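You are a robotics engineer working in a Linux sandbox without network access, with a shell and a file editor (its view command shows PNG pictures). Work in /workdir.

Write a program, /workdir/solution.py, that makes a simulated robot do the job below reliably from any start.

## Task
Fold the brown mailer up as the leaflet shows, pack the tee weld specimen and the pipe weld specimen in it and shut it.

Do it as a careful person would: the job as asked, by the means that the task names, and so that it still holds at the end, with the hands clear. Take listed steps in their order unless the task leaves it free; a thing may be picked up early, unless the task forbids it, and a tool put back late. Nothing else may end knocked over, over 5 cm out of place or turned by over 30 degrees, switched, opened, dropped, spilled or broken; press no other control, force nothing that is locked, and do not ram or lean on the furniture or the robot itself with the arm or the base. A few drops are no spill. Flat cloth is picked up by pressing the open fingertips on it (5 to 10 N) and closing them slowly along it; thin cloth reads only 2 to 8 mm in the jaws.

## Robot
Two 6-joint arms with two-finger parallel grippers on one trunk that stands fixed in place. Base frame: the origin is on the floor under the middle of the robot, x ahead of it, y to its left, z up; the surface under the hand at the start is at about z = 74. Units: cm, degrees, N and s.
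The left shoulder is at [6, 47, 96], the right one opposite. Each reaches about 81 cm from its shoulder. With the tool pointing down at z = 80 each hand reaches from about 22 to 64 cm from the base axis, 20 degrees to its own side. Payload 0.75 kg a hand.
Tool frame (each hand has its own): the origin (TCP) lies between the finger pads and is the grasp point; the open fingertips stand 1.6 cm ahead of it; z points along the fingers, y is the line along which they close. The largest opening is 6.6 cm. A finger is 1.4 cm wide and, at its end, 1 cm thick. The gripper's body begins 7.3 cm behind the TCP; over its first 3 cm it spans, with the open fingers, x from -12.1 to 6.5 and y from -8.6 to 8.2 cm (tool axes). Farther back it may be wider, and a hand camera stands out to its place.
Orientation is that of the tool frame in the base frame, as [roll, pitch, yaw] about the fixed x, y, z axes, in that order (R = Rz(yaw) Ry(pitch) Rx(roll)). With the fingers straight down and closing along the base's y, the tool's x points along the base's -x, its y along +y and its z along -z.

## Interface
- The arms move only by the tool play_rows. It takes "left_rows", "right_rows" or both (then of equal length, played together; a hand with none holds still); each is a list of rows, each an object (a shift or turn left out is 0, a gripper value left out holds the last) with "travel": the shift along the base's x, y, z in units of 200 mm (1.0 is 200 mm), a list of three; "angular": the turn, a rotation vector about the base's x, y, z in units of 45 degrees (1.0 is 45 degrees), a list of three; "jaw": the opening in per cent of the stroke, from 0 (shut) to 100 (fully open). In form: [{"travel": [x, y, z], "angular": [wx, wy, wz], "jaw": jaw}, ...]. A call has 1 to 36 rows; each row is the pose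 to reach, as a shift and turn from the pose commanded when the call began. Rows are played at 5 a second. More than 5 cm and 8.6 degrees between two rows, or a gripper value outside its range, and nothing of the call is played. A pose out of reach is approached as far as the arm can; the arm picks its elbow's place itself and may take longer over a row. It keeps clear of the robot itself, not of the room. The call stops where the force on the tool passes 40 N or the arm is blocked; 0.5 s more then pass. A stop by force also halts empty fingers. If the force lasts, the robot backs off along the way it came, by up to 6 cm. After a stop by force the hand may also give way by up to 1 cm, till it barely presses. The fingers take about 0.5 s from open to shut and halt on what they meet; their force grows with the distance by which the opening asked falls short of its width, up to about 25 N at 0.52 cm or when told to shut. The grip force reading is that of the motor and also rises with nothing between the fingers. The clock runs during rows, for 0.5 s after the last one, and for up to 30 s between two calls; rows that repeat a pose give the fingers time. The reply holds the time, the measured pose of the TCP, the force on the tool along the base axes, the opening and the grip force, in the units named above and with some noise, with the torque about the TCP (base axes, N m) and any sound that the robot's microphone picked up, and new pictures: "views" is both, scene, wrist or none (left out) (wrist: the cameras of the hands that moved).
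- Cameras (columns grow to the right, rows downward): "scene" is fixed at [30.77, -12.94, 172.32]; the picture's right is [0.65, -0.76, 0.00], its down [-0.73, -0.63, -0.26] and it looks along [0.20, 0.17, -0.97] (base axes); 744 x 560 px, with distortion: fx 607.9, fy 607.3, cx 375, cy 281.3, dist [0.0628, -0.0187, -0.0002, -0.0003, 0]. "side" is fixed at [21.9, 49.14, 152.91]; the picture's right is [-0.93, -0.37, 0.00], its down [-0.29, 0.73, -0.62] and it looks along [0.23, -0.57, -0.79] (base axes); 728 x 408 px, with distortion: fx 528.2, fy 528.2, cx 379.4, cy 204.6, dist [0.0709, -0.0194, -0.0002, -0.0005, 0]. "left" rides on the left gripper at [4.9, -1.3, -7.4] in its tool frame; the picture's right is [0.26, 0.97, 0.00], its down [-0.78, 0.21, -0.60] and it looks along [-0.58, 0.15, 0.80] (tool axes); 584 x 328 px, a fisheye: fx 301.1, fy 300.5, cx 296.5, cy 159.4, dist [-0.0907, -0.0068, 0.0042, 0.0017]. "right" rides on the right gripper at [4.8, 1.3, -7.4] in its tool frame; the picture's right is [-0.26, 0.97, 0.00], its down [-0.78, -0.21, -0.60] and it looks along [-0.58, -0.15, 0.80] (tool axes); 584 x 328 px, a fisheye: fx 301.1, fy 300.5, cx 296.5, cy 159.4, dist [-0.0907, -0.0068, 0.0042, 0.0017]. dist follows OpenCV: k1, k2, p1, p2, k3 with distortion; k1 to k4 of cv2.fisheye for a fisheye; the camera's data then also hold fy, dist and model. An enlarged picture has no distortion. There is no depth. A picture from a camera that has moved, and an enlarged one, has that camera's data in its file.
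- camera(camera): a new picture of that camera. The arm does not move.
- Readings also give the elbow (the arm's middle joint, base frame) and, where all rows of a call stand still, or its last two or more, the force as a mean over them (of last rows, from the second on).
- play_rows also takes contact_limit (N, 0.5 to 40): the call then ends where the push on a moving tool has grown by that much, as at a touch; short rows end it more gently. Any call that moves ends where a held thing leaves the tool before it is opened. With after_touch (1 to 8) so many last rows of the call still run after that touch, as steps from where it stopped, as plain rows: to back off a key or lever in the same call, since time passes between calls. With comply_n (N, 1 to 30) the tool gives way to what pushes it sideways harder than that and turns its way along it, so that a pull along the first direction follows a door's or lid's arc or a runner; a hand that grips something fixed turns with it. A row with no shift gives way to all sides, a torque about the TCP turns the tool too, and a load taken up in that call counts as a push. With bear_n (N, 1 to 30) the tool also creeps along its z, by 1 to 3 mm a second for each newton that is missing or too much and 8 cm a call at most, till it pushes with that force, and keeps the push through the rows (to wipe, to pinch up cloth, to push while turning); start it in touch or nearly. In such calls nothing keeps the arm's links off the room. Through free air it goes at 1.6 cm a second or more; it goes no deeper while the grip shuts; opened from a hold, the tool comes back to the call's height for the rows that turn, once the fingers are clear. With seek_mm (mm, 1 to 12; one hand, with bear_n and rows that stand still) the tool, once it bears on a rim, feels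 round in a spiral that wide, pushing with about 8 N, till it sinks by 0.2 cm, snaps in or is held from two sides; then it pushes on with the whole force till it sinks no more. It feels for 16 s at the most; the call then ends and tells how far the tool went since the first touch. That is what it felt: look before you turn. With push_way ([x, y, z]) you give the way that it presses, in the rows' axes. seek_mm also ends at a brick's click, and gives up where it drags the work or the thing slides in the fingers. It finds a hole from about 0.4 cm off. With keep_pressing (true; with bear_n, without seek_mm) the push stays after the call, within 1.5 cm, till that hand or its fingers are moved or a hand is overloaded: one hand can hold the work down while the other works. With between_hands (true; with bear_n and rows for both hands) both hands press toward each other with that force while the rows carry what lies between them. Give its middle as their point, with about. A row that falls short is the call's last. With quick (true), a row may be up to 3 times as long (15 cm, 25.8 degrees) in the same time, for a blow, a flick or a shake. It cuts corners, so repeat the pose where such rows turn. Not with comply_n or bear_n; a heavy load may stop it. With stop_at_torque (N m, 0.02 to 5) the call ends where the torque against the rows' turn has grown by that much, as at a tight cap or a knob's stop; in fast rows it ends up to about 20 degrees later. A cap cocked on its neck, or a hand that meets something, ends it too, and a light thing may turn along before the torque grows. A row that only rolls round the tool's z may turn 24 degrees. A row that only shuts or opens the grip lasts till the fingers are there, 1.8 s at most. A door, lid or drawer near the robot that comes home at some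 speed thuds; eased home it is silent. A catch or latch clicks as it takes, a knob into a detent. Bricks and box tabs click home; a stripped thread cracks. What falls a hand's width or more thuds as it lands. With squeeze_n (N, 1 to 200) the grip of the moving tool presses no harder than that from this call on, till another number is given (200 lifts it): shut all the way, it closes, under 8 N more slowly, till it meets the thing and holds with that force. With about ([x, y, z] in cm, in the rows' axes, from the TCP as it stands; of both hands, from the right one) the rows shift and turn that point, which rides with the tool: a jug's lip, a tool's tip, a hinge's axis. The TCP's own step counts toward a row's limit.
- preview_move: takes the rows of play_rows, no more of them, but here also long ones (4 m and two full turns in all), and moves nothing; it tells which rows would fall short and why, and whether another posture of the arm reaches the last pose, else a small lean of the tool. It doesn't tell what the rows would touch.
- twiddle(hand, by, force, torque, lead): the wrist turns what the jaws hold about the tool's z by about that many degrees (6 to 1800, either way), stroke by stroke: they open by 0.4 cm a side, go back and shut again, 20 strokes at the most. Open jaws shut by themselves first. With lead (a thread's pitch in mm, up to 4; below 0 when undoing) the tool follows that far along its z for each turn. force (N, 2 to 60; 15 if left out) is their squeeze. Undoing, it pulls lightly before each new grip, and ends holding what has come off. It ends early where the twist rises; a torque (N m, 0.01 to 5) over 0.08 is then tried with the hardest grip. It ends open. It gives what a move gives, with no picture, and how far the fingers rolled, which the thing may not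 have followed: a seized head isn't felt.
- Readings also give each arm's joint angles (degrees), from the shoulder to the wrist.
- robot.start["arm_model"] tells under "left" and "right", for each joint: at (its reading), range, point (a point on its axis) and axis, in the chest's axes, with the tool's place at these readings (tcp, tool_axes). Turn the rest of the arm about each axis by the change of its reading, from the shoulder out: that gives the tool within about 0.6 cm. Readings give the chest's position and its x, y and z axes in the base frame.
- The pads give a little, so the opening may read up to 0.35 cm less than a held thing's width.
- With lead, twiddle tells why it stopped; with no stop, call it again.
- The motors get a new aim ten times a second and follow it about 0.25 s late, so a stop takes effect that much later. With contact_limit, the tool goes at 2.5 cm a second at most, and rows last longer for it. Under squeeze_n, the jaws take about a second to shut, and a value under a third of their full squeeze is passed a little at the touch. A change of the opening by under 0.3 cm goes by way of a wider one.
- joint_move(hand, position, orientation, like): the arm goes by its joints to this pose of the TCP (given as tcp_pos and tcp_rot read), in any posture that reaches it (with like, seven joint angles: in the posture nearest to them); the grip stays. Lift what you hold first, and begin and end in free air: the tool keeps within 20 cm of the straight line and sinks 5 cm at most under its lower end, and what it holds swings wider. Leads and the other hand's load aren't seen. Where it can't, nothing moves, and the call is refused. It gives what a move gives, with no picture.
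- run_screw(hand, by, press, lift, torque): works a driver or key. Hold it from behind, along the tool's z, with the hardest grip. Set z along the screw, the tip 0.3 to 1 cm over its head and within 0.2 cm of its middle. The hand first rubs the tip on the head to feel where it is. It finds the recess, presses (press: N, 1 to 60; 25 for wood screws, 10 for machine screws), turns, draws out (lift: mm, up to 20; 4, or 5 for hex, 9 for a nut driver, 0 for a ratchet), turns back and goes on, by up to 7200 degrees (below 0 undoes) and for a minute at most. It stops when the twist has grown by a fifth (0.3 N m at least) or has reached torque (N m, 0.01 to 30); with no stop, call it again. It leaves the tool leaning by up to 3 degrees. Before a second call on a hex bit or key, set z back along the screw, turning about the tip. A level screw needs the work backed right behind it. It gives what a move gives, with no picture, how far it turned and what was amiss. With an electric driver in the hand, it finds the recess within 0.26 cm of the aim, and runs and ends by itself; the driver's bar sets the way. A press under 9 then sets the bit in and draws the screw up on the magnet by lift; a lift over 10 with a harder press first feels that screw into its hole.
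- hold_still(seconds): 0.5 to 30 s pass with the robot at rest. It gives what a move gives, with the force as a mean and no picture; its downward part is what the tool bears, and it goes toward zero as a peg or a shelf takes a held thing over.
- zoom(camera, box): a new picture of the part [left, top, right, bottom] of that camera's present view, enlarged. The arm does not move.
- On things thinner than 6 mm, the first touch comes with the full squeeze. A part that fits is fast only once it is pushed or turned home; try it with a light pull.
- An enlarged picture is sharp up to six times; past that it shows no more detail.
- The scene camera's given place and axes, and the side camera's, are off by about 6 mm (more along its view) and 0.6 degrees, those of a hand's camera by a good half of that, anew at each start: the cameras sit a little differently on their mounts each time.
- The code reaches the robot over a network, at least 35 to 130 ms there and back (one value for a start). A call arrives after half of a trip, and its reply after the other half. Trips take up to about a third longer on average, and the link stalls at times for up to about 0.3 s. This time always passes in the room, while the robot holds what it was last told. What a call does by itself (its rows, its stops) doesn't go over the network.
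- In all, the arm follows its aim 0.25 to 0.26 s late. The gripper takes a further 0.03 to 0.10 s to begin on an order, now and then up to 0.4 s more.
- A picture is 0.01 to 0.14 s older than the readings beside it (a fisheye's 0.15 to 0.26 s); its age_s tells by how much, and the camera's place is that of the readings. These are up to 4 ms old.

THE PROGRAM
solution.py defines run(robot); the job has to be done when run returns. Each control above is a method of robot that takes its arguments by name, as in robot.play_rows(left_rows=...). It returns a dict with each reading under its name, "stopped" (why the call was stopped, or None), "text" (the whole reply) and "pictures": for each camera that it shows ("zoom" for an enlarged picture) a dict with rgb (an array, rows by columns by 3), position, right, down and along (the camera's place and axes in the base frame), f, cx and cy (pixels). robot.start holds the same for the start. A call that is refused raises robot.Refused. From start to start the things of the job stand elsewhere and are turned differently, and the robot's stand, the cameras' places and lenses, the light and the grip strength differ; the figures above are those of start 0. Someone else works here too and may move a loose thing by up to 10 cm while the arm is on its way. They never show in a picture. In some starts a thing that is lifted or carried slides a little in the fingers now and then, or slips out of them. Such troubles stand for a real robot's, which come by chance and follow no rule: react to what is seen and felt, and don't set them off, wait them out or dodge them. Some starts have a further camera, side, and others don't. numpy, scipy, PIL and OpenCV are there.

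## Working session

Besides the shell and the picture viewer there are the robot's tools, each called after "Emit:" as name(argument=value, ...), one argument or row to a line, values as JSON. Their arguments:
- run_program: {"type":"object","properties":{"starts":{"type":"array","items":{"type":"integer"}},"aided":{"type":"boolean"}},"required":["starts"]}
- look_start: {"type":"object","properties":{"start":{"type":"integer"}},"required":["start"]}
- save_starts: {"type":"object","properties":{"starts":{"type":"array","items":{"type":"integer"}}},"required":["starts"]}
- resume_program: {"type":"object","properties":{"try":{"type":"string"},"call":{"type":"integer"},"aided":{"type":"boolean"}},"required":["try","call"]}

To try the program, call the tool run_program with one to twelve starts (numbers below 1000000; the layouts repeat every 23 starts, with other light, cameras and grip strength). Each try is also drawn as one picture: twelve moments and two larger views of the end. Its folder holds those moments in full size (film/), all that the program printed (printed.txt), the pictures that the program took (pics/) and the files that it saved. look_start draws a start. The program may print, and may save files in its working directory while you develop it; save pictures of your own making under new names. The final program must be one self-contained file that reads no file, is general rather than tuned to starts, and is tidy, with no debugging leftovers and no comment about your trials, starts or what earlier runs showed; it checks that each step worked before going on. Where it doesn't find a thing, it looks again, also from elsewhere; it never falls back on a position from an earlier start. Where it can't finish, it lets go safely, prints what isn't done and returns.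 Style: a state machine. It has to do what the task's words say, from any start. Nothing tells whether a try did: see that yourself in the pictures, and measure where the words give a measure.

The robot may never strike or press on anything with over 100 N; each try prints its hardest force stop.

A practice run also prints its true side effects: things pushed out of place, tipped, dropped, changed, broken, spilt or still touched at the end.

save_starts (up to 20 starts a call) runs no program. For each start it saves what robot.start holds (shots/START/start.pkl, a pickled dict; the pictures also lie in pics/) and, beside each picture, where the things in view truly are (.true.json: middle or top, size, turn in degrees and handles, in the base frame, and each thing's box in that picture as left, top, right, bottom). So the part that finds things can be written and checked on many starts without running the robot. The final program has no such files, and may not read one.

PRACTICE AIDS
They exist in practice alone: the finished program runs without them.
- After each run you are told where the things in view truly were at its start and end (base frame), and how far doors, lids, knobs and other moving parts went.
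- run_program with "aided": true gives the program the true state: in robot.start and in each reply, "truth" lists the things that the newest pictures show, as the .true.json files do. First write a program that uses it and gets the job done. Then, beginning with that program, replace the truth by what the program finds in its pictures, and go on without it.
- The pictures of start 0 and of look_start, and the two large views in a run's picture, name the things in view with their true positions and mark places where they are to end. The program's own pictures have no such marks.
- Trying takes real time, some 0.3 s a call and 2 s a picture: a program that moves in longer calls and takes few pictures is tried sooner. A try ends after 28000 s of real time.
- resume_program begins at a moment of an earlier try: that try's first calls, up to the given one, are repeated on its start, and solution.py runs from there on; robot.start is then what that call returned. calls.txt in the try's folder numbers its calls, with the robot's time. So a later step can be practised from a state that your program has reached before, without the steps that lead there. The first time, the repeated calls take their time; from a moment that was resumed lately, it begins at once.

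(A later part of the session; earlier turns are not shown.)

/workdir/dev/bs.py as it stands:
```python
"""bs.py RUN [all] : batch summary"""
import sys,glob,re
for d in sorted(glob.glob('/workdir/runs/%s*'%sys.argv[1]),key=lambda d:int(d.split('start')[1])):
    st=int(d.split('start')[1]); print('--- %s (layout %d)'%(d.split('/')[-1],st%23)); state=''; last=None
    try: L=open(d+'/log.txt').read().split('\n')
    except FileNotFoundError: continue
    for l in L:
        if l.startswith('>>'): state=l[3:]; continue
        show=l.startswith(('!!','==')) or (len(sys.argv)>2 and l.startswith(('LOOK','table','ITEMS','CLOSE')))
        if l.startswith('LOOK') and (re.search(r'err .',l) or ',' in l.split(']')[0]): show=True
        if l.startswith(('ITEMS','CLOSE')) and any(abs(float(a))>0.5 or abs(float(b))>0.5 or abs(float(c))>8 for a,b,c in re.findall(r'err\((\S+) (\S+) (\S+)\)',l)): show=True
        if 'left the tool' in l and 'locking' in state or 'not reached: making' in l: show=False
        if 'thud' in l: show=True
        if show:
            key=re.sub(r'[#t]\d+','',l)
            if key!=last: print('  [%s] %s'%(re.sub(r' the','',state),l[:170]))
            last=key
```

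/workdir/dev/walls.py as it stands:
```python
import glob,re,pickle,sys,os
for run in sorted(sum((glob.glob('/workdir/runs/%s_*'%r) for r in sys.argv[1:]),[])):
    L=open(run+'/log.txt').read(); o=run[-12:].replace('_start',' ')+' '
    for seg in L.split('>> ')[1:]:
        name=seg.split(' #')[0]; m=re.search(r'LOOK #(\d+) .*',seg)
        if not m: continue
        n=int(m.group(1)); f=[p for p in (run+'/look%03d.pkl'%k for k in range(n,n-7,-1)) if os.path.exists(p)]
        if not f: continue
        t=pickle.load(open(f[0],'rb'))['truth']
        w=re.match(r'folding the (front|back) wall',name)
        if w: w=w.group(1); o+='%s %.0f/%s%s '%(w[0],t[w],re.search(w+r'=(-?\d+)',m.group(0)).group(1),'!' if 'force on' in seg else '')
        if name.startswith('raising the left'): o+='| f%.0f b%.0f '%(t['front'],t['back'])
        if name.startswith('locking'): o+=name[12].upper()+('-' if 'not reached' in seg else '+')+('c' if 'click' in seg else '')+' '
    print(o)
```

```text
truly, at the start (base frame, cm): brown mailer middle [29.4, -6.2, 74.1], turned -89.0 degrees; tee weld specimen middle [41.7, -25.7, 74.8], turned 108.0 degrees; brown mailer inside top [29.8, -6.2, 74.3], turned -89.0 degrees; pipe weld specimen middle [51.2, 15.7, 74.8], turned -28.0 degrees; brown mailer right lid wing middle [45.5, -16.4, 74.1], turned to 0.0 degrees (shut 90.0, open 0.0); brown mailer right back ear middle [37.4, -17.4, 74.1], turned to 0.0 degrees (shut 90.0, open 0.0); brown mailer right wall top middle [29.5, -21.8, 74.1], turned to -0.0 degrees (shut 90.0, open 0.0); brown mailer right inner wall middle [29.5, -25.0, 74.1], turned to -0.0 degrees (shut 90.0, open 0.0); brown mailer right outer wall middle [29.5, -18.5, 74.1], turned to -0.0 degrees (shut 90.0, open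 0.0); brown mailer lid middle [45.4, -6.0, 74.1], turned to -0.0 degrees (shut 90.0, open 0.0); brown mailer back wall middle [37.5, -6.1, 74.1], turned to -0.0 degrees (shut 90.0, open 0.0); brown mailer tuck flap middle [53.0, -6.0, 74.1], turned to -0.0 degrees (shut 90.0, open 0.0); brown mailer left outer wall middle [29.3, 6.1, 74.1], turned to -0.0 degrees (shut 90.0, open 0.0); brown mailer right front ear middle [21.5, -17.5, 74.1], turned to -0.0 degrees (shut 90.0, open 0.0); brown mailer left wall top middle [29.2, 9.4, 74.1], turned to -0.0 degrees (shut 90.0, open 0.0); mailer leaflet middle [67.7, -5.9, 87.3], turned -92.0 degrees
truly, at the end (base frame, cm): brown mailer middle [37.6, -0.4, 74.1], turned -86.0 degrees; tee weld specimen middle [37.0, -3.8, 75.1], turned -86.0 degrees; brown mailer inside top [38.0, -0.3, 74.3], turned -86.0 degrees; pipe weld specimen middle [36.6, 2.6, 75.1], turned -39.0 degrees; brown mailer left wall top middle [36.9, 8.6, 80.1], turned to 81.4 degrees (shut 90.0, open 0.0); brown mailer right wall top middle [38.3, -9.4, 80.1], turned to 82.7 degrees (shut 90.0, open 0.0); brown mailer left outer wall middle [36.9, 9.0, 77.1], turned to 89.6 degrees (shut 90.0, open 0.0); brown mailer left front ear middle [34.0, 8.4, 77.0], turned to 89.4 degrees (shut 90.0, open 0.0); brown mailer left inner wall middle [36.9, 8.3, 77.3], turned to 97.9 degrees (shut 90.0, open 0.0); brown mailer left lid wing middle [37.1, 7.7, 77.7], turned to 93.7 degrees (shut 90.0, open 0.0); brown mailer right outer wall middle [38.3, -9.7, 77.1], turned to 89.6 degrees (shut 90.0, open 0.0); brown mailer left back ear middle [39.7, 8.8, 76.9], turned to 89.5 degrees (shut 90.0, open 0.0); brown mailer right inner wall middle [38.2, -9.0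, 77.3], turned to 96.6 degrees (shut 90.0, open 0.0); brown mailer right lid wing middle [38.3, -8.4, 77.7], turned to 93.5 degrees (shut 90.0, open 0.0); brown mailer right back ear middle [41.1, -9.1, 76.9], turned to 89.5 degrees (shut 90.0, open 0.0); brown mailer lid middle [37.6, -0.4, 79.8], turned to 91.4 degrees (shut 90.0, open 0.0)
truly, parts that move: brown mailer right lid wing turns from 90 (shut) to 0 (open) degrees: 0 at the start, -14.8 to 165.7 on the way, 93.5 at the end; brown mailer right back ear turns from 90 (shut) to 0 (open) degrees: 0 at the start, -30.2 to 145.3 on the way, 89.5 at the end; brown mailer right wall top turns from 90 (shut) to 0 (open) degrees: -0 at the start, -0 to 98.9 on the way, 82.7 at the end; brown mailer right inner wall turns from 90 (shut) to 0 (open) degrees: -0 at the start, -0 to 108.2 on the way, 96.6 at the end; brown mailer right outer wall turns from 90 (shut) to 0 (open) degrees: -0 at the start, -0.1 to 90.4 on the way, 89.6 at the end; brown mailer lid turns from 90 (shut) to 0 (open) degrees: -0 at the start, -0.4 to 91.5 on the way, 91.4 at the end; brown mailer back wall turns from 90 (shut) to 0 (open) degrees: -0 at the start, -0 to 148.8 on the way, 91.2 at the end; brown mailer tuck flap turns from 90 (shut) to 0 (open) degrees: -0 at the start, -0.5 to 116.3 on the way, 88.1 at the end

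start 141: the program ran to its end; ended at 1116 s after 517 calls; force stops 0; side effects: none; picture: runs/069_start141/film.png
truly, at the start (base frame, cm): brown mailer middle [29.4, -3.3, 74.1], turned -72.0 degrees; tee weld specimen middle [44.4, -31.8, 74.8], turned 138.0 degrees; brown mailer inside top [29.8, -3.2, 74.3], turned -72.0 degrees; pipe weld specimen middle [51.6, 13.6, 74.8], turned 30.0 degrees; brown mailer left back ear middle [33.6, 9.8, 74.1], turned to 0.0 degrees (shut 90.0, open 0.0); brown mailer left lid wing middle [41.6, 11.5, 74.1], turned to 0.0 degrees (shut 90.0, open 0.0); brown mailer back wall middle [37.2, -0.8, 74.1], turned to -0.0 degrees (shut 90.0, open 0.0); brown mailer left outer wall middle [25.7, 8.4, 74.1], turned to -0.0 degrees (shut 90.0, open 0.0); brown mailer left wall top middle [24.7, 11.5, 74.1], turned to -0.0 degrees (shut 90.0, open 0.0); brown mailer lid middle [44.7, 1.6, 74.1], turned to -0.0 degrees (shut 90.0, open 0.0); brown mailer left inner wall middle [23.7, 14.6, 74.1], turned to -0.0 degrees (shut 90.0, open 0.0); brown mailer left front ear middle [18.4, 5.0, 74.1], turned to -0.0 degrees (shut 90.0, open 0.0); brown mailer right outer wall middle [33.2, -15.0, 74.1], turned to -0.0 degrees (shut 90.0, open 0.0); brown mailer right wall top middle [34.2, -18.1, 74.1], turned to -0.0 degrees (shut 90.0, open 0.0); brown mailer tuck flap middle [51.9, 3.9, 74.1], turned to -0.0 degrees (shut 90.0, open 0.0); brown mailer right front ear middle [25.3, -16.4, 74.1], turned to -0.0 degrees (shut 90.0, open 0.0)
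truly, at the end (base frame, cm): brown mailer middle [36.8, 0.0, 74.1], turned -91.0 degrees; tee weld specimen middle [36.8, -3.0, 75.1], turned 89.0 degrees; brown mailer inside top [37.2, 0.0, 74.3], turned -91.0 degrees; pipe weld specimen middle [36.5, 3.3, 75.1], turned -120.0 degrees; brown mailer left wall top middle [36.9, 9.0, 80.1], turned to 83.8 degrees (shut 90.0, open 0.0); brown mailer right wall top middle [36.6, -9.0, 80.1], turned to 82.9 degrees (shut 90.0, open 0.0); brown mailer left front ear middle [34.0, 9.1, 77.0], turned to 89.4 degrees (shut 90.0, open 0.0); brown mailer left outer wall middle [36.9, 9.4, 77.1], turned to 89.6 degrees (shut 90.0, open 0.0); brown mailer left lid wing middle [37.0, 8.3, 77.7], turned to 89.0 degrees (shut 90.0, open 0.0); brown mailer right front ear middle [33.7, -8.9, 77.0], turned to 89.4 degrees (shut 90.0, open 0.0); brown mailer left inner wall middle [36.9, 8.7, 77.3], turned to 95.5 degrees (shut 90.0, open 0.0); brown mailer right outer wall middle [36.6, -9.3, 77.1], turned to 89.6 degrees (shut 90.0, open 0.0); brown mailer right inner wall middle [36.6, -8.6, 77.3], turned to 96.4 degrees (shut 90.0, open 0.0); brown mailer right lid wing middle [36.8, -8.1, 77.7], turned to 91.1 degrees (shut 90.0, open 0.0); brown mailer left back ear middle [39.7, 9.0, 76.9], turned to 89.5 degrees (shut 90.0, open 0.0); brown mailer right back ear middle [39.5, -9.0, 76.9], turned to 89.5 degrees (shut 90.0, open 0.0)
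truly, parts that move: brown mailer left back ear turns from 90 (shut) to 0 (open) degrees: 0 at the start, -30.8 to 144.3 on the way, 89.5 at the end; brown mailer left lid wing turns from 90 (shut) to 0 (open) degrees: 0 at the start, 0 to 162.9 on the way, 89 at the end; brown mailer back wall turns from 90 (shut) to 0 (open) degrees: -0 at the start, -0 to 148.9 on the way, 91.3 at the end; brown mailer left outer wall turns from 90 (shut) to 0 (open) degrees: -0 at the start, -0.5 to 90.3 on the way, 89.6 at the end; brown mailer left wall top turns from 90 (shut) to 0 (open) degrees: -0 at the start, -0.7 to 98.8 on the way, 83.8 at the end; brown mailer lid turns from 90 (shut) to 0 (open) degrees: -0 at the start, -1.5 to 91.4 on the way, 91.3 at the end; brown mailer left inner wall turns from 90 (shut) to 0 (open) degrees: -0 at the start, -0 to 108.8 on the way, 95.5 at the end; brown mailer left front ear turns from 90 (shut) to 0 (open) degrees: -0 at the start, -43.6 to 150.6 on the way, 89.4 at the end

start 142: the program ran to its end; ended at 1047 s after 480 calls; force stops 0; side effects: none; picture: runs/069_start142/film.png
truly, at the start (base frame, cm): brown mailer middle [33.4, -2.2, 74.1], turned -75.0 degrees; tee weld specimen middle [51.6, -22.1, 74.8], turned 96.0 degrees; brown mailer inside top [33.7, -2.1, 74.3], turned -75.0 degrees; pipe weld specimen middle [53.9, 25.4, 74.8], turned 24.0 degrees; monitor power key middle [49.2, -64.4, 102.2], slid to -0.0 (shut 0.0, open 0.2); brown mailer left wall top middle [29.4, 12.9, 74.1], turned to -0.0 degrees (shut 90.0, open 0.0); brown mailer left inner wall middle [28.6, 16.0, 74.1], turned to -0.0 degrees (shut 90.0, open 0.0); brown mailer left outer wall middle [30.2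, 9.7, 74.1], turned to -0.0 degrees (shut 90.0, open 0.0); brown mailer left back ear middle [38.2, 10.7, 74.1], turned to 0.0 degrees (shut 90.0, open 0.0); screen lift column middle [41.3, -94.7, 93.3], slid to -0.0 (shut -5.0, open 15.0); brown mailer left front ear middle [22.8, 6.7, 74.1], turned to -0.0 degrees (shut 90.0, open 0.0); brown mailer left lid wing middle [46.3, 11.9, 74.1], turned to 0.0 degrees (shut 90.0, open 0.0); brown mailer back wall middle [41.2, -0.1, 74.1], turned to -0.0 degrees (shut 90.0, open 0.0); teaching monitor middle [32.7, -91.5, 121.9], turned to 0.0 degrees (shut -8.0, open 3.0); brown mailer front wall middle [25.5, -4.2, 74.1], turned to 0.0 degrees (shut 90.0, open 0.0); brown mailer lid middle [48.9, 1.9, 74.1], turned to -0.0 degrees (shut 90.0, open 0.0)
truly, at the end (base frame, cm): brown mailer middle [37.6, 0.0, 74.1], turned -90.0 degrees; tee weld specimen middle [37.4, -3.2, 75.1], turned -1.0 degrees; brown mailer inside top [38.0, 0.0, 74.3], turned -90.0 degrees; pipe weld specimen middle [36.6, 3.4, 75.1], turned 9.0 degrees; brown mailer left wall top middle [37.6, 9.0, 80.1], turned to 82.6 degrees (shut 90.0, open 0.0); brown mailer right wall top middle [37.6, -9.0, 80.1], turned to 83.6 degrees (shut 90.0, open 0.0); brown mailer left front ear middle [34.7, 9.0, 77.0], turned to 89.4 degrees (shut 90.0, open 0.0); brown mailer left outer wall middle [37.6, 9.4, 77.1], turned to 89.6 degrees (shut 90.0, open 0.0); brown mailer left inner wall middle [37.6, 8.7, 77.3], turned to 96.7 degrees (shut 90.0, open 0.0); brown mailer left lid wing middle [37.7, 7.9, 77.7], turned to 98.9 degrees (shut 90.0, open 0.0); brown mailer right front ear middle [34.6, -9.0, 77.0], turned to 89.4 degrees (shut 90.0, open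 0.0); brown mailer right outer wall middle [37.6, -9.3, 77.1], turned to 89.6 degrees (shut 90.0, open 0.0); brown mailer left back ear middle [40.5, 9.0, 76.9], turned to 89.5 degrees (shut 90.0, open 0.0); brown mailer right inner wall middle [37.6, -8.6, 77.3], turned to 95.7 degrees (shut 90.0, open 0.0); brown mailer right lid wing middle [37.7, -8.1, 77.7], turned to 93.5 degrees (shut 90.0, open 0.0); brown mailer right back ear middle [40.4, -9.0, 76.9], turned to 89.5 degrees (shut 90.0, open 0.0)
truly, parts that move: monitor power key slides from 0 (shut) to 2 (open) mm: -0 at the start, -0 to -0 on the way, -0 at the end; brown mailer left wall top turns from 90 (shut) to 0 (open) degrees: -0 at the start, -0.7 to 98.7 on the way, 82.6 at the end; brown mailer left inner wall turns from 90 (shut) to 0 (open) degrees: -0 at the start, -0 to 110.5 on the way, 96.7 at the end; brown mailer left outer wall turns from 90 (shut) to 0 (open) degrees: -0 at the start, -0.1 to 90.4 on the way, 89.6 at the end; brown mailer left back ear turns from 90 (shut) to 0 (open) degrees: 0 at the start, -24.5 to 146.4 on the way, 89.5 at the end; screen lift column slides from -50 (shut) to 150 (open) mm: -0 at the start, -0 to -0 on the way, -0 at the end; brown mailer left front ear turns from 90 (shut) to 0 (open) degrees: -0 at the start, -35.3 to 150.9 on the way, 89.4 at the end; brown mailer left lid wing turns from 90 (shut) to 0 (open) degrees: 0 at the start, 0 to 167.1 on the way, 98.9 at the end

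start 143: the program ran to its end; ended at 181 s after 119 calls; force stops 0; side effects: none; picture: runs/069_start143/film.png
truly, at the start (base frame, cm): brown mailer middle [39.0, -1.8, 74.1], turned -52.0 degrees; tee weld specimen middle [63.0, -19.3, 74.8], turned -164.0 degrees; brown mailer inside top [39.3, -1.6, 74.3], turned -52.0 degrees; pipe weld specimen middle [54.4, 22.1, 74.8], turned 105.0 degrees; monitor power key middle [54.2, -69.4, 102.2], slid to -0.0 (shut 0.0, open 0.2); brown mailer left back ear middle [38.2, 11.9, 74.1], turned to 0.0 degrees (shut 90.0, open 0.0); brown mailer left lid wing middle [45.1, 16.3, 74.1], turned to 0.0 degrees (shut 90.0, open 0.0); brown mailer left wall top middle [29.3, 10.4, 74.1], turned to -0.0 degrees (shut 90.0, open 0.0); brown mailer left outer wall middle [31.3, 7.8, 74.1], turned to -0.0 degrees (shut 90.0, open 0.0); brown mailer left inner wall middle [27.3, 12.9, 74.1], turned to -0.0 degrees (shut 90.0, open 0.0); brown mailer back wall middle [45.3, 3.2, 74.1], turned to -0.0 degrees (shut 90.0, open 0.0); brown mailer lid middle [51.5, 8.2, 74.1], turned to -0.0 degrees (shut 90.0, open 0.0); brown mailer left front ear middle [25.8, 2.0, 74.1], turned to -0.0 degrees (shut 90.0, open 0.0); brown mailer tuck flap middle [57.5, 12.9, 74.1], turned to -0.0 degrees (shut 90.0, open 0.0); screen lift column middle [46.3, -99.7, 93.3], slid to -0.0 (shut -5.0, open 15.0); brown mailer front wall middle [32.7, -6.8, 74.1], turned to 0.0 degrees (shut 90.0, open 0.0)
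truly, at the end (base frame, cm): brown mailer middle [39.0, -1.8, 74.1], turned -52.0 degrees; tee weld specimen middle [63.0, -19.3, 74.8], turned -164.0 degrees; brown mailer inside top [39.3, -1.6, 74.3], turned -52.0 degrees; pipe weld specimen middle [54.4, 22.1, 74.8], turned 105.0 degrees; monitor power key middle [54.2, -69.4, 102.2], slid to -0.0 (shut 0.0, open 0.2)
truly, parts that move: monitor power key slides from 0 (shut) to 2 (open) mm: -0 at the start, -0 to -0 on the way, -0 at the end; brown mailer left back ear turns from 90 (shut) to 0 (open) degrees: 0 at the start, 0 to 0 on the way, 0 at the end; brown mailer left lid wing turns from 90 (shut) to 0 (open) degrees: 0 at the start, 0 to 0 on the way, 0 at the end; brown mailer left wall top turns from 90 (shut) to 0 (open) degrees: -0 at the start, -0 to -0 on the way, -0 at the end; brown mailer left outer wall turns from 90 (shut) to 0 (open) degrees: -0 at the start, -0 to -0 on the way, -0 at the end; brown mailer left inner wall turns from 90 (shut) to 0 (open) degrees: -0 at the start, -0 to -0 on the way, -0 at the end; brown mailer back wall turns from 90 (shut) to 0 (open) degrees: -0 at the start, -0 to -0 on the way, -0 at the end; brown mailer lid turns from 90 (shut) to 0 (open) degrees: -0 at the start, -0 to -0 on the way, -0 at the end

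start 144: the program ran to its end; ended at 1153 s after 528 calls; force stops 0; side effects: none; picture: runs/069_start144/film.png
truly, at the start (base frame, cm): brown mailer middle [35.2, -5.2, 74.1], turned -116.0 degrees; tee weld specimen middle [37.4, -36.9, 74.8], turned 137.0 degrees; brown mailer inside top [35.6, -5.4, 74.3], turned -116.0 degrees; pipe weld specimen middle [59.8, 18.1, 74.8], turned 57.0 degrees; brown mailer right back ear middle [37.3, -18.8, 74.1], turned to 0.0 degrees (shut 90.0, open 0.0); brown mailer right lid wing middle [45.0, -21.6, 74.1], turned to 0.0 degrees (shut 90.0, open 0.0); brown mailer right outer wall middle [29.7, -16.2, 74.1], turned to -0.0 degrees (shut 90.0, open 0.0); brown mailer right wall top middle [28.3, -19.1, 74.1], turned to -0.0 degrees (shut 90.0, open 0.0); brown mailer right inner wall middle [26.8, -22.0, 74.1], turned to 0.0 degrees (shut 90.0, open 0.0); brown mailer back wall middle [42.5, -8.8, 74.1], turned to -0.0 degrees (shut 90.0, open 0.0); brown mailer lid middle [49.6, -12.3, 74.1], turned to -0.0 degrees (shut 90.0, open 0.0); brown mailer tuck flap middle [56.3, -15.7, 74.1], turned to -0.0 degrees (shut 90.0, open 0.0); brown mailer right front ear middle [23.1, -11.7, 74.1], turned to -0.0 degrees (shut 90.0, open 0.0); brown mailer front wall middle [28.0, -1.6, 74.1], turned to 0.0 degrees (shut 90.0, open 0.0); brown mailer left lid wing middle [54.2, -3.1, 74.1], turned to 0.0 degrees (shut 90.0, open 0.0); brown mailer left back ear middle [47.3, 1.3, 74.1], turned to 0.0 degrees (shut 90.0, open 0.0)
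truly, at the end (base frame, cm): brown mailer middle [36.3, 0.6, 74.1], turned -90.0 degrees; tee weld specimen middle [35.6, -2.5, 75.1], turned -89.0 degrees; brown mailer inside top [36.7, 0.6, 74.3], turned -90.0 degrees; pipe weld specimen middle [35.7, 4.0, 75.1], turned 45.0 degrees; brown mailer left wall top middle [36.3, 9.7, 80.1], turned to 84.0 degrees (shut 90.0, open 0.0); brown mailer right wall top middle [36.3, -8.4, 80.1], turned to 82.3 degrees (shut 90.0, open 0.0); brown mailer left front ear middle [33.4, 9.7, 77.0], turned to 89.4 degrees (shut 90.0, open 0.0); brown mailer left outer wall middle [36.3, 10.0, 77.1], turned to 89.6 degrees (shut 90.0, open 0.0); brown mailer left lid wing middle [36.5, 8.9, 77.7], turned to 89.0 degrees (shut 90.0, open 0.0); brown mailer left inner wall middle [36.3, 9.3, 77.3], turned to 95.2 degrees (shut 90.0, open 0.0); brown mailer right front ear middle [33.3, -8.4, 77.0], turned to 89.4 degrees (shut 90.0, open 0.0); brown mailer right outer wall middle [36.3, -8.7, 77.1], turned to 89.6 degrees (shut 90.0, open 0.0); brown mailer right inner wall middle [36.3, -8.0, 77.3], turned to 96.9 degrees (shut 90.0, open 0.0); brown mailer right lid wing middle [36.4, -7.4, 77.7], turned to 93.6 degrees (shut 90.0, open 0.0); brown mailer left back ear middle [39.2, 9.6, 76.9], turned to 89.5 degrees (shut 90.0, open 0.0); brown mailer right back ear middle [39.1, -8.4, 76.9], turned to 89.5 degrees (shut 90.0, open 0.0)
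truly, parts that move: brown mailer right back ear turns from 90 (shut) to 0 (open) degrees: 0 at the start, -25.8 to 147.1 on the way, 89.5 at the end; brown mailer right lid wing turns from 90 (shut) to 0 (open) degrees: 0 at the start, -16.2 to 159 on the way, 93.6 at the end; brown mailer right outer wall turns from 90 (shut) to 0 (open) degrees: -0 at the start, -0.1 to 90.3 on the way, 89.6 at the end; brown mailer right wall top turns from 90 (shut) to 0 (open) degrees: -0 at the start, -0 to 98.7 on the way, 82.3 at the end; brown mailer right inner wall turns from 90 (shut) to 0 (open) degrees: 0 at the start, 0 to 109.6 on the way, 96.9 at the end; brown mailer back wall turns from 90 (shut) to 0 (open) degrees: -0 at the start, -0 to 147.1 on the way, 91.1 at the end; brown mailer lid turns from 90 (shut) to 0 (open) degrees: -0 at the start, -0.3 to 91.6 on the way, 91.6 at the end; brown mailer tuck flap turns from 90 (shut) to 0 (open) degrees: -0 at the start, -1.8 to 125.5 on the way, 88 at the end

start 145: the program ran to its end; ended at 1086 s after 485 calls; force stops 0; side effects: none; picture: runs/069_start145/film.png
truly, at the start (base frame, cm): brown mailer middle [37.6, -12.5, 74.1], turned -103.0 degrees; tee weld specimen middle [52.3, -32.7, 74.8], turned -21.0 degrees; brown mailer inside top [38.0, -12.6, 74.3], turned -103.0 degrees; pipe weld specimen middle [52.1, 21.7, 74.8], turned -51.0 degrees; brown mailer right back ear middle [42.9, -25.2, 74.1], turned to 0.0 degrees (shut 90.0, open 0.0); brown mailer right wall top middle [34.1, -27.7, 74.1], turned to -0.0 degrees (shut 90.0, open 0.0); brown mailer right inner wall middle [33.4, -30.8, 74.1], turned to -0.0 degrees (shut 90.0, open 0.0); brown mailer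 right lid wing middle [51.0, -26.2, 74.1], turned to 0.0 degrees (shut 90.0, open 0.0); brown mailer right outer wall middle [34.9, -24.5, 74.1], turned to -0.0 degrees (shut 90.0, open 0.0); brown mailer left front ear middle [32.4, 0.2, 74.1], turned to -0.0 degrees (shut 90.0, open 0.0); brown mailer left wall top middle [41.1, 2.7, 74.1], turned to -0.0 degrees (shut 90.0, open 0.0); brown mailer left outer wall middle [40.4, -0.5, 74.1], turned to -0.0 degrees (shut 90.0, open 0.0); brown mailer left inner wall middle [41.8, 5.8, 74.1], turned to -0.0 degrees (shut 90.0, open 0.0); brown mailer back wall middle [45.5, -14.3, 74.1], turned to -0.0 degrees (shut 90.0, open 0.0); brown mailer right front ear middle [27.3, -21.7, 74.1], turned to -0.0 degrees (shut 90.0, open 0.0); brown mailer left back ear middle [47.9, -3.3, 74.1], turned to 0.0 degrees (shut 90.0, open 0.0)
truly, at the end (base frame, cm): brown mailer middle [38.7, 0.9, 74.1], turned -93.0 degrees; tee weld specimen middle [37.7, -2.2, 75.1], turned -93.0 degrees; brown mailer inside top [39.1, 0.9, 74.3], turned -93.0 degrees; pipe weld specimen middle [38.3, 4.2, 75.1], turned -69.0 degrees; brown mailer left wall top middle [39.2, 9.9, 80.1], turned to 83.7 degrees (shut 90.0, open 0.0); brown mailer right wall top middle [38.2, -8.1, 80.1], turned to 83.2 degrees (shut 90.0, open 0.0); brown mailer left front ear middle [36.3, 10.1, 77.0], turned to 89.4 degrees (shut 90.0, open 0.0); brown mailer left outer wall middle [39.2, 10.3, 77.1], turned to 89.6 degrees (shut 90.0, open 0.0); brown mailer right outer wall middle [38.2, -8.4, 77.1], turned to 89.6 degrees (shut 90.0, open 0.0); brown mailer right front ear middle [35.3, -7.9, 77.0], turned to 89.4 degrees (shut 90.0, open 0.0); brown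 mailer left inner wall middle [39.2, 9.5, 77.3], turned to 95.5 degrees (shut 90.0, open 0.0); brown mailer right inner wall middle [38.2, -7.7, 77.3], turned to 96.0 degrees (shut 90.0, open 0.0); brown mailer left lid wing middle [39.3, 8.9, 77.7], turned to 96.6 degrees (shut 90.0, open 0.0); brown mailer right lid wing middle [38.3, -7.1, 77.7], turned to 93.9 degrees (shut 90.0, open 0.0); brown mailer right back ear middle [41.0, -8.2, 76.9], turned to 89.5 degrees (shut 90.0, open 0.0); brown mailer left back ear middle [42.0, 9.8, 76.9], turned to 89.5 degrees (shut 90.0, open 0.0)
truly, parts that move: brown mailer right back ear turns from 90 (shut) to 0 (open) degrees: 0 at the start, -25.6 to 148.8 on the way, 89.5 at the end; brown mailer right wall top turns from 90 (shut) to 0 (open) degrees: -0 at the start, -0 to 98.2 on the way, 83.2 at the end; brown mailer right inner wall turns from 90 (shut) to 0 (open) degrees: -0 at the start, -0 to 110.5 on the way, 96 at the end; brown mailer right lid wing turns from 90 (shut) to 0 (open) degrees: 0 at the start, -18.5 to 159 on the way, 93.9 at the end; brown mailer right outer wall turns from 90 (shut) to 0 (open) degrees: -0 at the start, -0.1 to 90.3 on the way, 89.6 at the end; brown mailer left front ear turns from 90 (shut) to 0 (open) degrees: -0 at the start, -37.1 to 150.8 on the way, 89.4 at the end; brown mailer left wall top turns from 90 (shut) to 0 (open) degrees: -0 at the start, -1 to 98.2 on the way, 83.7 at the end; brown mailer left outer wall turns from 90 (shut) to 0 (open) degrees: -0 at the start, -0.1 to 90.4 on the way, 89.6 at the end

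start 146: the program ran to its end; ended at 1278 s after 576 calls; force stops 0; side effects: none; picture: runs/069_start146/film.png
truly, at the start (base frame, cm): brown mailer middle [38.0, -0.8, 74.1], turned -160.0 degrees; tee weld specimen middle [40.0, -31.9, 74.8], turned 20.0 degrees; brown mailer inside top [38.1, -1.2, 74.3], turned -160.0 degrees; pipe weld specimen middle [69.5, 18.9, 74.8], turned 9.0 degrees; short square tube offcut middle [62.2, 87.7, 106.1], turned 135.0 degrees; brown mailer lid middle [43.4, -15.9, 74.1], turned to -0.0 degrees (shut 90.0, open 0.0); brown mailer right lid wing middle [33.6, -19.4, 74.1], turned to 0.0 degrees (shut 90.0, open 0.0); brown mailer back wall middle [40.7, -8.5, 74.1], turned to -0.0 degrees (shut 90.0, open 0.0); brown mailer right back ear middle [30.1, -12.1, 74.1], turned to 0.0 degrees (shut 90.0, open 0.0); brown mailer tuck flap middle [45.9, -23.1, 74.1], turned to -0.0 degrees (shut 90.0, open 0.0); medium square tube offcut middle [60.1, 95.5, 107.1], turned 127.0 degrees; brown mailer left lid wing middle [53.1, -12.5, 74.1], turned to 0.0 degrees (shut 90.0, open 0.0); brown mailer right outer wall middle [26.4, -5.0, 74.1], turned to -0.0 degrees (shut 90.0, open 0.0); brown mailer left back ear middle [51.2, -4.5, 74.1], turned to 0.0 degrees (shut 90.0, open 0.0); brown mailer right wall top middle [23.3, -6.1, 74.1], turned to -0.0 degrees (shut 90.0, open 0.0); brown mailer right inner wall middle [20.3, -7.1, 74.1], turned to -0.0 degrees (shut 90.0, open 0.0)
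truly, at the end (base frame, cm): brown mailer middle [37.7, 1.2, 74.1], turned -89.0 degrees; tee weld specimen middle [36.7, -2.2, 75.1], turned -89.0 degrees; brown mailer inside top [38.1, 1.2, 74.3], turned -89.0 degrees; brown mailer left wall top middle [37.5, 10.2, 80.1], turned to 82.5 degrees (shut 90.0, open 0.0); brown mailer right wall top middle [37.9, -7.8, 80.1], turned to 82.5 degrees (shut 90.0, open 0.0); brown mailer left front ear middle [34.6, 10.2, 77.0], turned to 89.4 degrees (shut 90.0, open 0.0); brown mailer left outer wall middle [37.5, 10.6, 77.1], turned to 89.6 degrees (shut 90.0, open 0.0); brown mailer left inner wall middle [37.5, 9.9, 77.3], turned to 96.8 degrees (shut 90.0, open 0.0); brown mailer left lid wing middle [37.7, 9.1, 77.7], turned to 98.2 degrees (shut 90.0, open 0.0); brown mailer left back ear middle [40.3, 10.3, 76.9], turned to 89.5 degrees (shut 90.0, open 0.0); brown mailer right front ear middle [35.0, -7.8, 77.0], turned to 89.4 degrees (shut 90.0, open 0.0); brown mailer right outer wall middle [37.9, -8.1, 77.1], turned to 89.6 degrees (shut 90.0, open 0.0); brown mailer right inner wall middle [37.9, -7.4, 77.3], turned to 96.7 degrees (shut 90.0, open 0.0); brown mailer right lid wing middle [38.0, -6.8, 77.7], turned to 94.2 degrees (shut 90.0, open 0.0); brown mailer right back ear middle [40.8, -7.7, 76.9], turned to 89.5 degrees (shut 90.0, open 0.0); brown mailer lid middle [37.7, 1.2, 79.8], turned to 91.6 degrees (shut 90.0, open 0.0)
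truly, parts that move: brown mailer lid turns from 90 (shut) to 0 (open) degrees: -0 at the start, -0.2 to 91.6 on the way, 91.6 at the end; brown mailer right lid wing turns from 90 (shut) to 0 (open) degrees: 0 at the start, -17.1 to 159.8 on the way, 94.2 at the end; brown mailer back wall turns from 90 (shut) to 0 (open) degrees: -0 at the start, -0 to 149.4 on the way, 91.1 at the end; brown mailer right back ear turns from 90 (shut) to 0 (open) degrees: 0 at the start, -33.3 to 144.2 on the way, 89.5 at the end; brown mailer tuck flap turns from 90 (shut) to 0 (open) degrees: -0 at the start, -1.1 to 116.3 on the way, 87.9 at the end; brown mailer left lid wing turns from 90 (shut) to 0 (open) degrees: 0 at the start, 0 to 166.2 on the way, 98.2 at the end; brown mailer right outer wall turns from 90 (shut) to 0 (open) degrees: -0 at the start, -0.1 to 90.2 on the way, 89.6 at the end; brown mailer left back ear turns from 90 (shut) to 0 (open) degrees: 0 at the start, -33.3 to 143.5 on the way, 89.5 at the end

start 147: the program ran to its end; ended at 1062 s after 485 calls; force stops 0; side effects: none; picture: runs/069_start147/film.png
truly, at the start (base frame, cm): brown mailer middle [32.7, -14.4, 74.1], turned -78.0 degrees; tee weld specimen middle [52.4, -40.0, 74.8], turned -166.0 degrees; brown mailer inside top [33.1, -14.3, 74.3], turned -78.0 degrees; pipe weld specimen middle [43.7, 13.5, 74.8], turned -90.0 degrees; brown mailer left inner wall middle [28.9, 4.0, 74.1], turned to -0.0 degrees (shut 90.0, open 0.0); brown mailer left wall top middle [29.6, 0.9, 74.1], turned to -0.0 degrees (shut 90.0, open 0.0); brown mailer left back ear middle [38.2, -1.8, 74.1], turned to 0.0 degrees (shut 90.0, open 0.0); brown mailer left outer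 wall middle [30.2, -2.3, 74.1], turned to -0.0 degrees (shut 90.0, open 0.0); brown mailer left lid wing middle [46.4, -1.0, 74.1], turned to 0.0 degrees (shut 90.0, open 0.0); brown mailer left front ear middle [22.6, -5.0, 74.1], turned to -0.0 degrees (shut 90.0, open 0.0); brown mailer back wall middle [40.6, -12.8, 74.1], turned to -0.0 degrees (shut 90.0, open 0.0); brown mailer lid middle [48.4, -11.2, 74.1], turned to -0.0 degrees (shut 90.0, open 0.0); brown mailer right inner wall middle [36.4, -32.8, 74.1], turned to -0.0 degrees (shut 90.0, open 0.0); brown mailer right wall top middle [35.8, -29.7, 74.1], turned to -0.0 degrees (shut 90.0, open 0.0); brown mailer front wall middle [24.8, -16.0, 74.1], turned to 0.0 degrees (shut 90.0, open 0.0); brown mailer right outer wall middle [35.1, -26.4, 74.1], turned to -0.0 degrees (shut 90.0, open 0.0)
truly, at the end (base frame, cm): brown mailer middle [35.8, 0.4, 74.1], turned -89.0 degrees; tee weld specimen middle [36.0, -3.0, 75.1], turned 91.0 degrees; brown mailer inside top [36.2, 0.4, 74.3], turned -89.0 degrees; pipe weld specimen middle [34.9, 3.8, 75.1], turned 108.0 degrees; brown mailer left wall top middle [35.6, 9.4, 80.1], turned to 82.1 degrees (shut 90.0, open 0.0); brown mailer right wall top middle [36.0, -8.6, 80.1], turned to 85.1 degrees (shut 90.0, open 0.0); brown mailer left front ear middle [32.7, 9.4, 77.0], turned to 89.4 degrees (shut 90.0, open 0.0); brown mailer left outer wall middle [35.6, 9.8, 77.1], turned to 89.6 degrees (shut 90.0, open 0.0); brown mailer left lid wing middle [35.8, 8.6, 77.7], turned to 89.1 degrees (shut 90.0, open 0.0); brown mailer left inner wall middle [35.6, 9.0, 77.3], turned to 97.1 degrees (shut 90.0, open 0.0); brown mailer right front ear middle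 [33.1, -8.7, 77.0], turned to 89.4 degrees (shut 90.0, open 0.0); brown mailer right outer wall middle [36.0, -8.9, 77.1], turned to 89.5 degrees (shut 90.0, open 0.0); brown mailer left back ear middle [38.5, 9.5, 76.9], turned to 89.5 degrees (shut 90.0, open 0.0); brown mailer right inner wall middle [36.0, -8.2, 77.2], turned to 94.1 degrees (shut 90.0, open 0.0); brown mailer right lid wing middle [36.1, -7.6, 77.7], turned to 94.6 degrees (shut 90.0, open 0.0); brown mailer right back ear middle [38.8, -8.5, 76.9], turned to 89.5 degrees (shut 90.0, open 0.0)
truly, parts that move: brown mailer left inner wall turns from 90 (shut) to 0 (open) degrees: -0 at the start, -0 to 109.9 on the way, 97.1 at the end; brown mailer left wall top turns from 90 (shut) to 0 (open) degrees: -0 at the start, -0.6 to 99 on the way, 82.1 at the end; brown mailer left back ear turns from 90 (shut) to 0 (open) degrees: 0 at the start, -28 to 147 on the way, 89.5 at the end; brown mailer left outer wall turns from 90 (shut) to 0 (open) degrees: -0 at the start, -0.1 to 90.4 on the way, 89.6 at the end; brown mailer left lid wing turns from 90 (shut) to 0 (open) degrees: 0 at the start, 0 to 159.8 on the way, 89.1 at the end; brown mailer left front ear turns from 90 (shut) to 0 (open) degrees: -0 at the start, -40.4 to 150.7 on the way, 89.4 at the end; brown mailer back wall turns from 90 (shut) to 0 (open) degrees: -0 at the start, -0 to 148.3 on the way, 91.1 at the end; brown mailer lid turns from 90 (shut) to 0 (open) degrees: -0 at the start, -0.7 to 91.5 on the way, 91.5 at the end

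start 148: the program ran to its end; ended at 1130 s after 509 calls; force stops 0; side effects: none; picture: runs/069_start148/film.png
truly, at the start (base frame, cm): brown mailer middle [29.5, 7.2, 74.1], turned -91.0 degrees; tee weld specimen middle [39.0, -12.1, 74.8], turned 169.0 degrees; brown mailer inside top [29.9, 7.1, 74.3], turned -91.0 degrees; pipe weld specimen middle [48.9, 44.9, 74.8], turned 128.0 degrees; brown mailer right outer wall middle [29.2, -5.1, 74.1], turned to -0.0 degrees (shut 90.0, open 0.0); brown mailer right wall top middle [29.1, -8.4, 74.1], turned to -0.0 degrees (shut 90.0, open 0.0); brown mailer right front ear middle [21.2, -3.9, 74.1], turned to -0.0 degrees (shut 90.0, open 0.0); brown mailer right back ear middle [37.1, -4.3, 74.1], turned to 0.0 degrees (shut 90.0, open 0.0); brown mailer right inner wall middle [29.0, -11.6, 74.1], turned to -0.0 degrees (shut 90.0, open 0.0); brown mailer front wall middle [21.4, 7.4, 74.1], turned to 0.0 degrees (shut 90.0, open 0.0); brown mailer back wall middle [37.6, 7.0, 74.1], turned to -0.0 degrees (shut 90.0, open 0.0); brown mailer right lid wing middle [45.3, -3.6, 74.1], turned to 0.0 degrees (shut 90.0, open 0.0); brown mailer lid middle [45.5, 6.8, 74.1], turned to -0.0 degrees (shut 90.0, open 0.0); brown mailer left outer wall middle [29.8, 19.5, 74.1], turned to -0.0 degrees (shut 90.0, open 0.0); brown mailer left front ear middle [21.8, 18.6, 74.1], turned to -0.0 degrees (shut 90.0, open 0.0); brown mailer left inner wall middle [29.9, 25.9, 74.1], turned to -0.0 degrees (shut 90.0, open 0.0)
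truly, at the end (base frame, cm): brown mailer middle [37.7, 0.9, 74.1], turned -89.0 degrees; tee weld specimen middle [38.1, -2.2, 75.1], turned 92.0 degrees; brown mailer inside top [38.1, 0.9, 74.3], turned -89.0 degrees; pipe weld specimen middle [36.9, 4.1, 75.1], turned 112.0 degrees; brown mailer left wall top middle [37.5, 10.0, 80.1], turned to 83.8 degrees (shut 90.0, open 0.0); brown mailer right wall top middle [37.9, -8.1, 80.1], turned to 84.2 degrees (shut 90.0, open 0.0); brown mailer left front ear middle [34.6, 9.9, 77.0], turned to 89.4 degrees (shut 90.0, open 0.0); brown mailer left outer wall middle [37.5, 10.3, 77.1], turned to 89.6 degrees (shut 90.0, open 0.0); brown mailer left inner wall middle [37.5, 9.6, 77.3], turned to 95.4 degrees (shut 90.0, open 0.0); brown mailer right front ear middle [35.0, -8.1, 77.0], turned to 89.4 degrees (shut 90.0, open 0.0); brown mailer left lid wing middle [37.6, 8.8, 77.7], turned to 99.8 degrees (shut 90.0, open 0.0); brown mailer right outer wall middle [37.9, -8.4, 77.1], turned to 89.6 degrees (shut 90.0, open 0.0); brown mailer right inner wall middle [37.9, -7.7, 77.3], turned to 95.1 degrees (shut 90.0, open 0.0); brown mailer right lid wing middle [38.0, -7.0, 77.7], turned to 96.4 degrees (shut 90.0, open 0.0); brown mailer left back ear middle [40.3, 10.0, 76.9], turned to 89.5 degrees (shut 90.0, open 0.0); brown mailer right back ear middle [40.7, -8.0, 76.9], turned to 89.5 degrees (shut 90.0, open 0.0)
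truly, parts that move: brown mailer right outer wall turns from 90 (shut) to 0 (open) degrees: -0 at the start, -0.1 to 90.5 on the way, 89.6 at the end; brown mailer right wall top turns from 90 (shut) to 0 (open) degrees: -0 at the start, -0 to 99.2 on the way, 84.2 at the end; brown mailer right front ear turns from 90 (shut) to 0 (open) degrees: -0 at the start, -49.6 to 143.1 on the way, 89.4 at the end; brown mailer right back ear turns from 90 (shut) to 0 (open) degrees: 0 at the start, -30.2 to 148.7 on the way, 89.5 at the end; brown mailer right inner wall turns from 90 (shut) to 0 (open) degrees: -0 at the start, -0 to 110.8 on the way, 95.1 at the end; brown mailer front wall turns from 90 (shut) to 0 (open) degrees: 0 at the start, 0 to 153.9 on the way, 89.1 at the end; brown mailer back wall turns from 90 (shut) to 0 (open) degrees: -0 at the start, -0 to 148.8 on the way, 91.3 at the end; brown mailer right lid wing turns from 90 (shut) to 0 (open) degrees: 0 at the start, -15.6 to 163 on the way, 96.4 at the end
```

```bash
cd /workdir; python3 dev/bs.py 069 | grep -v "shutting lid.*held thing left" | cut -c1-175 | awk '!s[substr($0,1,70)]++' | grep -v LOOK | head -70; python3 dev/walls.py 069; cat runs/069_start139/printed.txt | tail -3; cat runs/069_start143/printed.txt | tail -3
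```

```text
--- 069_start137 (layout 22)
  [squaring blank #91 t141] !! #100 stopped in row 8 (left hand): the force on the tool passed its limit at 40 N (the readings []
  [squaring blank #91 t141] !! trouble: stopped in row 8 (left hand): the force on the tool passed its limit at 40 N (the readings are from  @ ['drag']
  [squaring blank #91 t141] !! not reached: squaring the blank
  [raising a wing #139 t214] !! not reached: raising a wing
  [shutting lid #513 t1064] == DONE t1124 {'lid': 91.3, 'tuck': 88.3, 'front': 89.1, 'back': 91.3}
--- 069_start138 (layout 0)
  [shutting lid #439 t950] == DONE t1011 {'lid': 91.6, 'tuck': 88.0, 'front': 89.3, 'back': 91.0}
--- 069_start139 (layout 1)
  [squaring blank #105 t173] !! not reached: squaring the blank
  [raising front wall #190 t325] !! #198 None ['right hand out of reach, approached as far as the arm can: row 5 (row 5: the arm would mee']
  [raising front wall #190 t325] !! trouble: a pose was out of reach @ ['raise_front']
  [raising front wall #190 t325] !! not reached: raising the front wall
  [raising front wall #219 t385] !! #224 None ['right hand out of reach, approached as far as the arm can: row 5 (row 5: the arm would mee']
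  [raising front wall #219 t385] !! trouble: a pose was out of reach @ ['raise_front']
  [raising front wall #219 t385] !! not reached: raising the front wall
  [raising front wall #243 t437] !! #248 None ['right hand out of reach, approached as far as the arm can: row 5 (row 5: the arm would mee']
  [raising front wall #243 t437] !! trouble: a pose was out of reach @ ['raise_front']
  [raising front wall #243 t437] !! not reached: raising the front wall
  [raising front wall #268 t491] !! #274 None ['right hand out of reach, approached as far as the arm can: row 5 (row 5: the arm would mee']
  [raising front wall #268 t491] !! trouble: a pose was out of reach @ ['raise_front']
  [raising front wall #268 t491] !! not reached: raising the front wall
  [setting floor down #283 t522] == GAVE UP it did not work in 4 tries raising the front wall
--- 069_start140 (layout 2)
  [shutting lid #465 t994] == DONE t1054 {'lid': 91.4, 'tuck': 88.1, 'front': 89.1, 'back': 91.2}
--- 069_start141 (layout 3)
  [squaring blank #93 t143] !! not reached: squaring the blank
  [shutting lid #484 t1022] == DONE t1083 {'lid': 91.3, 'tuck': 88.2, 'front': 89.1, 'back': 91.3}
--- 069_start142 (layout 4)
  [squaring blank #75 t106] !! not reached: squaring the blank
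  [shutting lid #446 t952] == DONE t1013 {'lid': 91.4, 'tuck': 88.1, 'front': 89.2, 'back': 91.2}
--- 069_start143 (layout 5)
  [calibrating #0 t0] !! trouble: the left hand saw too little of the mailer @ ['calibrate', 'calibrate', 'shoot']
  [calibrating #0 t0] !! not reached: calibrating
  [calibrating #39 t60] !! trouble: the left hand saw too little of the mailer @ ['calibrate', 'calibrate', 'shoot']
  [calibrating #39 t60] !! not reached: calibrating
  [calibrating #78 t118] !! trouble: the left hand saw too little of the mailer @ ['calibrate', 'calibrate', 'shoot']
  [calibrating #78 t118] !! not reached: calibrating
  [calibrating #78 t118] == GAVE UP it did not work in 3 tries calibrating
--- 069_start144 (layout 6)
  [squaring blank #92 t146] !! not reached: squaring the blank
  [raising a wing #118 t189] !! not reached: raising a wing
  [shutting lid #496 t1060] == DONE t1118 {'lid': 91.6, 'tuck': 88.0, 'front': 89.2, 'back': 91.1}
--- 069_start145 (layout 7)
  [making room #75 t108] CLOSE #81 err(9 9 9) none
  [making room #75 t108] !! trouble: the tee specimen is not where it was seen @ ['clear', 'stow', 'pick']
  [squaring blank #100 t154] !! not reached: squaring the blank
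  [shutting lid #452 t993] == DONE t1053 {'lid': 91.2, 'tuck': 88.3, 'front': 89.1, 'back': 91.3}
--- 069_start146 (layout 8)
  [squaring blank #107 t175] !! not reached: squaring the blank
  [folding back wall #235 t440] !! not reached: folding the back wall
  [shutting lid #541 t1182] == DONE t1244 {'lid': 91.6, 'tuck': 87.9, 'front': 89.3, 'back': 91.1}
--- 069_start147 (layout 9)
  [shutting lid #450 t967] == DONE t1029 {'lid': 91.5, 'tuck': 88.1, 'front': 89.3, 'back': 91.1}
--- 069_start148 (layout 10)
  [packing pipe specimen #364 t808] !! #377 stopped in row 2 (left hand): the held thing left the tool; the commanded pose is now the  []
  [packing pipe specimen #364 t808] !! trouble: stopped in row 2 (left hand): the held thing left the tool; the commanded pose is now the measured o @ ['pack']
  [packing pipe specimen #364 t808] !! not reached: packing the pipe specimen
  [packing pipe specimen #394 t856] CLOSE #397 pipe(47.0 47.9 0) m0.19 err(-0.0 0.6 0)
  [shutting lid #478 t1039] == DONE t1097 {'lid': 91.3, 'tuck': 88.2, 'front': 89.1, 'back': 91.3}
069 137 f 90/90 b 87/87 | f86 b83 R+c L+c 
069 138 f 92/91 b 88/88 | f86 b84 R+c L+c 
069 139 
069 140 f 92/92 b 90/89 | f86 b85 R+c L+c 
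069 141 f 91/85 b 90/89 | f86 b84 R+c L+c 
069 142 f 90/89 b 87/88 | f86 b84 R+c L+c 
069 143 
069 144 f 90/88 b 87/87 | f86 b84 R+c L+c 
069 145 f 90/88 b 87/87 | f86 b84 R+c L+c 
069 146 f 95/93 b 55/53 b 89/90 | f86 b86 R+c L+c 
069 147 f 90/88 b 88/90 | f86 b86 R+c L+c 
069 148 f 92/90 b 90/89 | f86 b86 R+c L+c 
```

```bash
cd /workdir && cat src/cali.py; sed -n 1,60p runs/069_start143/log.txt | cut -c1-200; ls runs/069_start143 runs/069_start143/pics | head -60
```

```text
# ---------------------------------------------------------------- calibration of the arms on the flat blank


def tool(spin, tilt=0.0, toward=0.0):
    """Tool axes: the gripper's overhang points to the azimuth spin, the fingers lean by tilt toward an azimuth."""
    return rot(vec(sind(toward), -cosd(toward), 0), tilt) @ rot(Z, spin) @ DOWN


class Shot:
    """A hand camera's picture together with the arm's readings."""

    def __init__(self, arm, picture):
        self.arm, self.q, self.R = arm, arm.q.copy(), arm.read[1]
        self.view = colours(View(picture))
        self.read = (self.view.position.copy(), self.view.axes.copy())
        self.view.position, self.view.axes = self.camera(arm.offset, arm.mount)

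    def camera(self, offset, mount):
        D, t = self.arm.correction(self.q, offset)
        position = self.read[0] + self.R @ mount[:3]
        return D @ position + t, D @ rot_of(self.R @ np.radians(mount[3:])) @ self.read[1]

    def measure(self, box):
        """Finds where the camera truly was against the flat blank."""
        view = self.view
        seen, share = find_blank(view, box.yaw + np.arange(-9, 10, 3))
        if share < 0.15 or np.linalg.norm(seen.origin - box.origin) > 9:
            return False
        D = box.R @ seen.R.T
        view.position, view.axes = box.origin + D @ (view.position - seen.origin), D @ view.axes
        information = locate_camera(view, box)
        if information is None:
            return False
        _, _, axes, points = self.arm.chain(self.q)
        play = np.r_[np.cross(axes, view.position - points).T, axes.T] * np.radians([.08, .08, .1, .2, .2, .25])
        spread = np.linalg.inv(information + 1e-3 * np.eye(6)) + play @ play.T
        self.whiten = np.linalg.inv(np.linalg.cholesky(spread))
        self.against = (box.local(view.position), box.R.T @ view.axes)
        return True

    def misfit(self, offset, mount, box):
        position, axes = self.camera(offset, mount)
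        return self.whiten @ np.r_[box.world(self.against[0]) - position, rotvec(box.R @ self.against[1] @ axes.T)]


def fit_arms(arms, box, shots):
    """Fits the joints' offsets, the cameras' mounts and the blank's place to the shots."""
    spread = np.array(([1.0, 1.5, 1.5, 2.0, 2.5, 2.5] + [0.3] * 6) * 2 + [5, 5, 5])
    prior = np.r_[np.zeros(24), box.x, box.y, box.yaw]

    def residuals(x):
        out, place = [(x - prior) / spread], Box(*x[24:])
        for shot in shots:
            i = 12 * arms.index(shot.arm)
            r = shot.misfit(x[i:i + 6], x[i + 6:i + 12], place)
            out.append(r / (1 + r @ r / 25) ** 0.25)
        return np.concatenate(out)

    x = least_squares(residuals, prior, x_scale=spread, ftol=1e-4, max_nfev=25).x
    for i, arm in enumerate(arms):
        arm.aim_q = arm.aim_q + x[12 * i:12 * i + 6] - arm.offset
        arm.offset, arm.mount = x[12 * i:12 * i + 6], x[12 * i + 6:12 * i + 12]
        arm.aim = arm.chain(arm.aim_q)[:2]
    return Box(*x[24:])
>> calibrating #0 t0
!! trouble: the left hand saw too little of the mailer @ ['calibrate', 'calibrate', 'shoot']
!! not reached: calibrating
>> calibrating #39 t60
!! trouble: the left hand saw too little of the mailer @ ['calibrate', 'calibrate', 'shoot']
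!! not reached: calibrating
>> calibrating #78 t118
!! trouble: the left hand saw too little of the mailer @ ['calibrate', 'calibrate', 'shoot']
!! not reached: calibrating
== GAVE UP it did not work in 3 tries calibrating
runs/069_start143:
calls.txt
film
film.png
log.txt
pics
printed.txt
solution.py
state000.pkl
state039.pkl
state078.pkl

runs/069_start143/pics:
000_left.json
000_left.png
000_right.json
000_right.png
000_scene.json
000_scene.png
000_side.json
000_side.png
003_scene.json
003_scene.png
006_zoom.json
006_zoom.png
010_left.json
010_left.png
013_left.json
013_left.png
017_left.json
017_left.png
021_left.json
021_left.png
024_left.json
024_left.png
028_left.json
028_left.png
032_left.json
032_left.png
035_left.json
035_left.png
039_left.json
039_left.png
043_left.json
043_left.png
050_scene.json
050_scene.png
053_zoom.json
053_zoom.png
057_left.json
057_left.png
060_left.json
060_left.png
064_left.json
064_left.png
068_left.json
068_left.png
071_left.json
071_left.png
075_left.json
```

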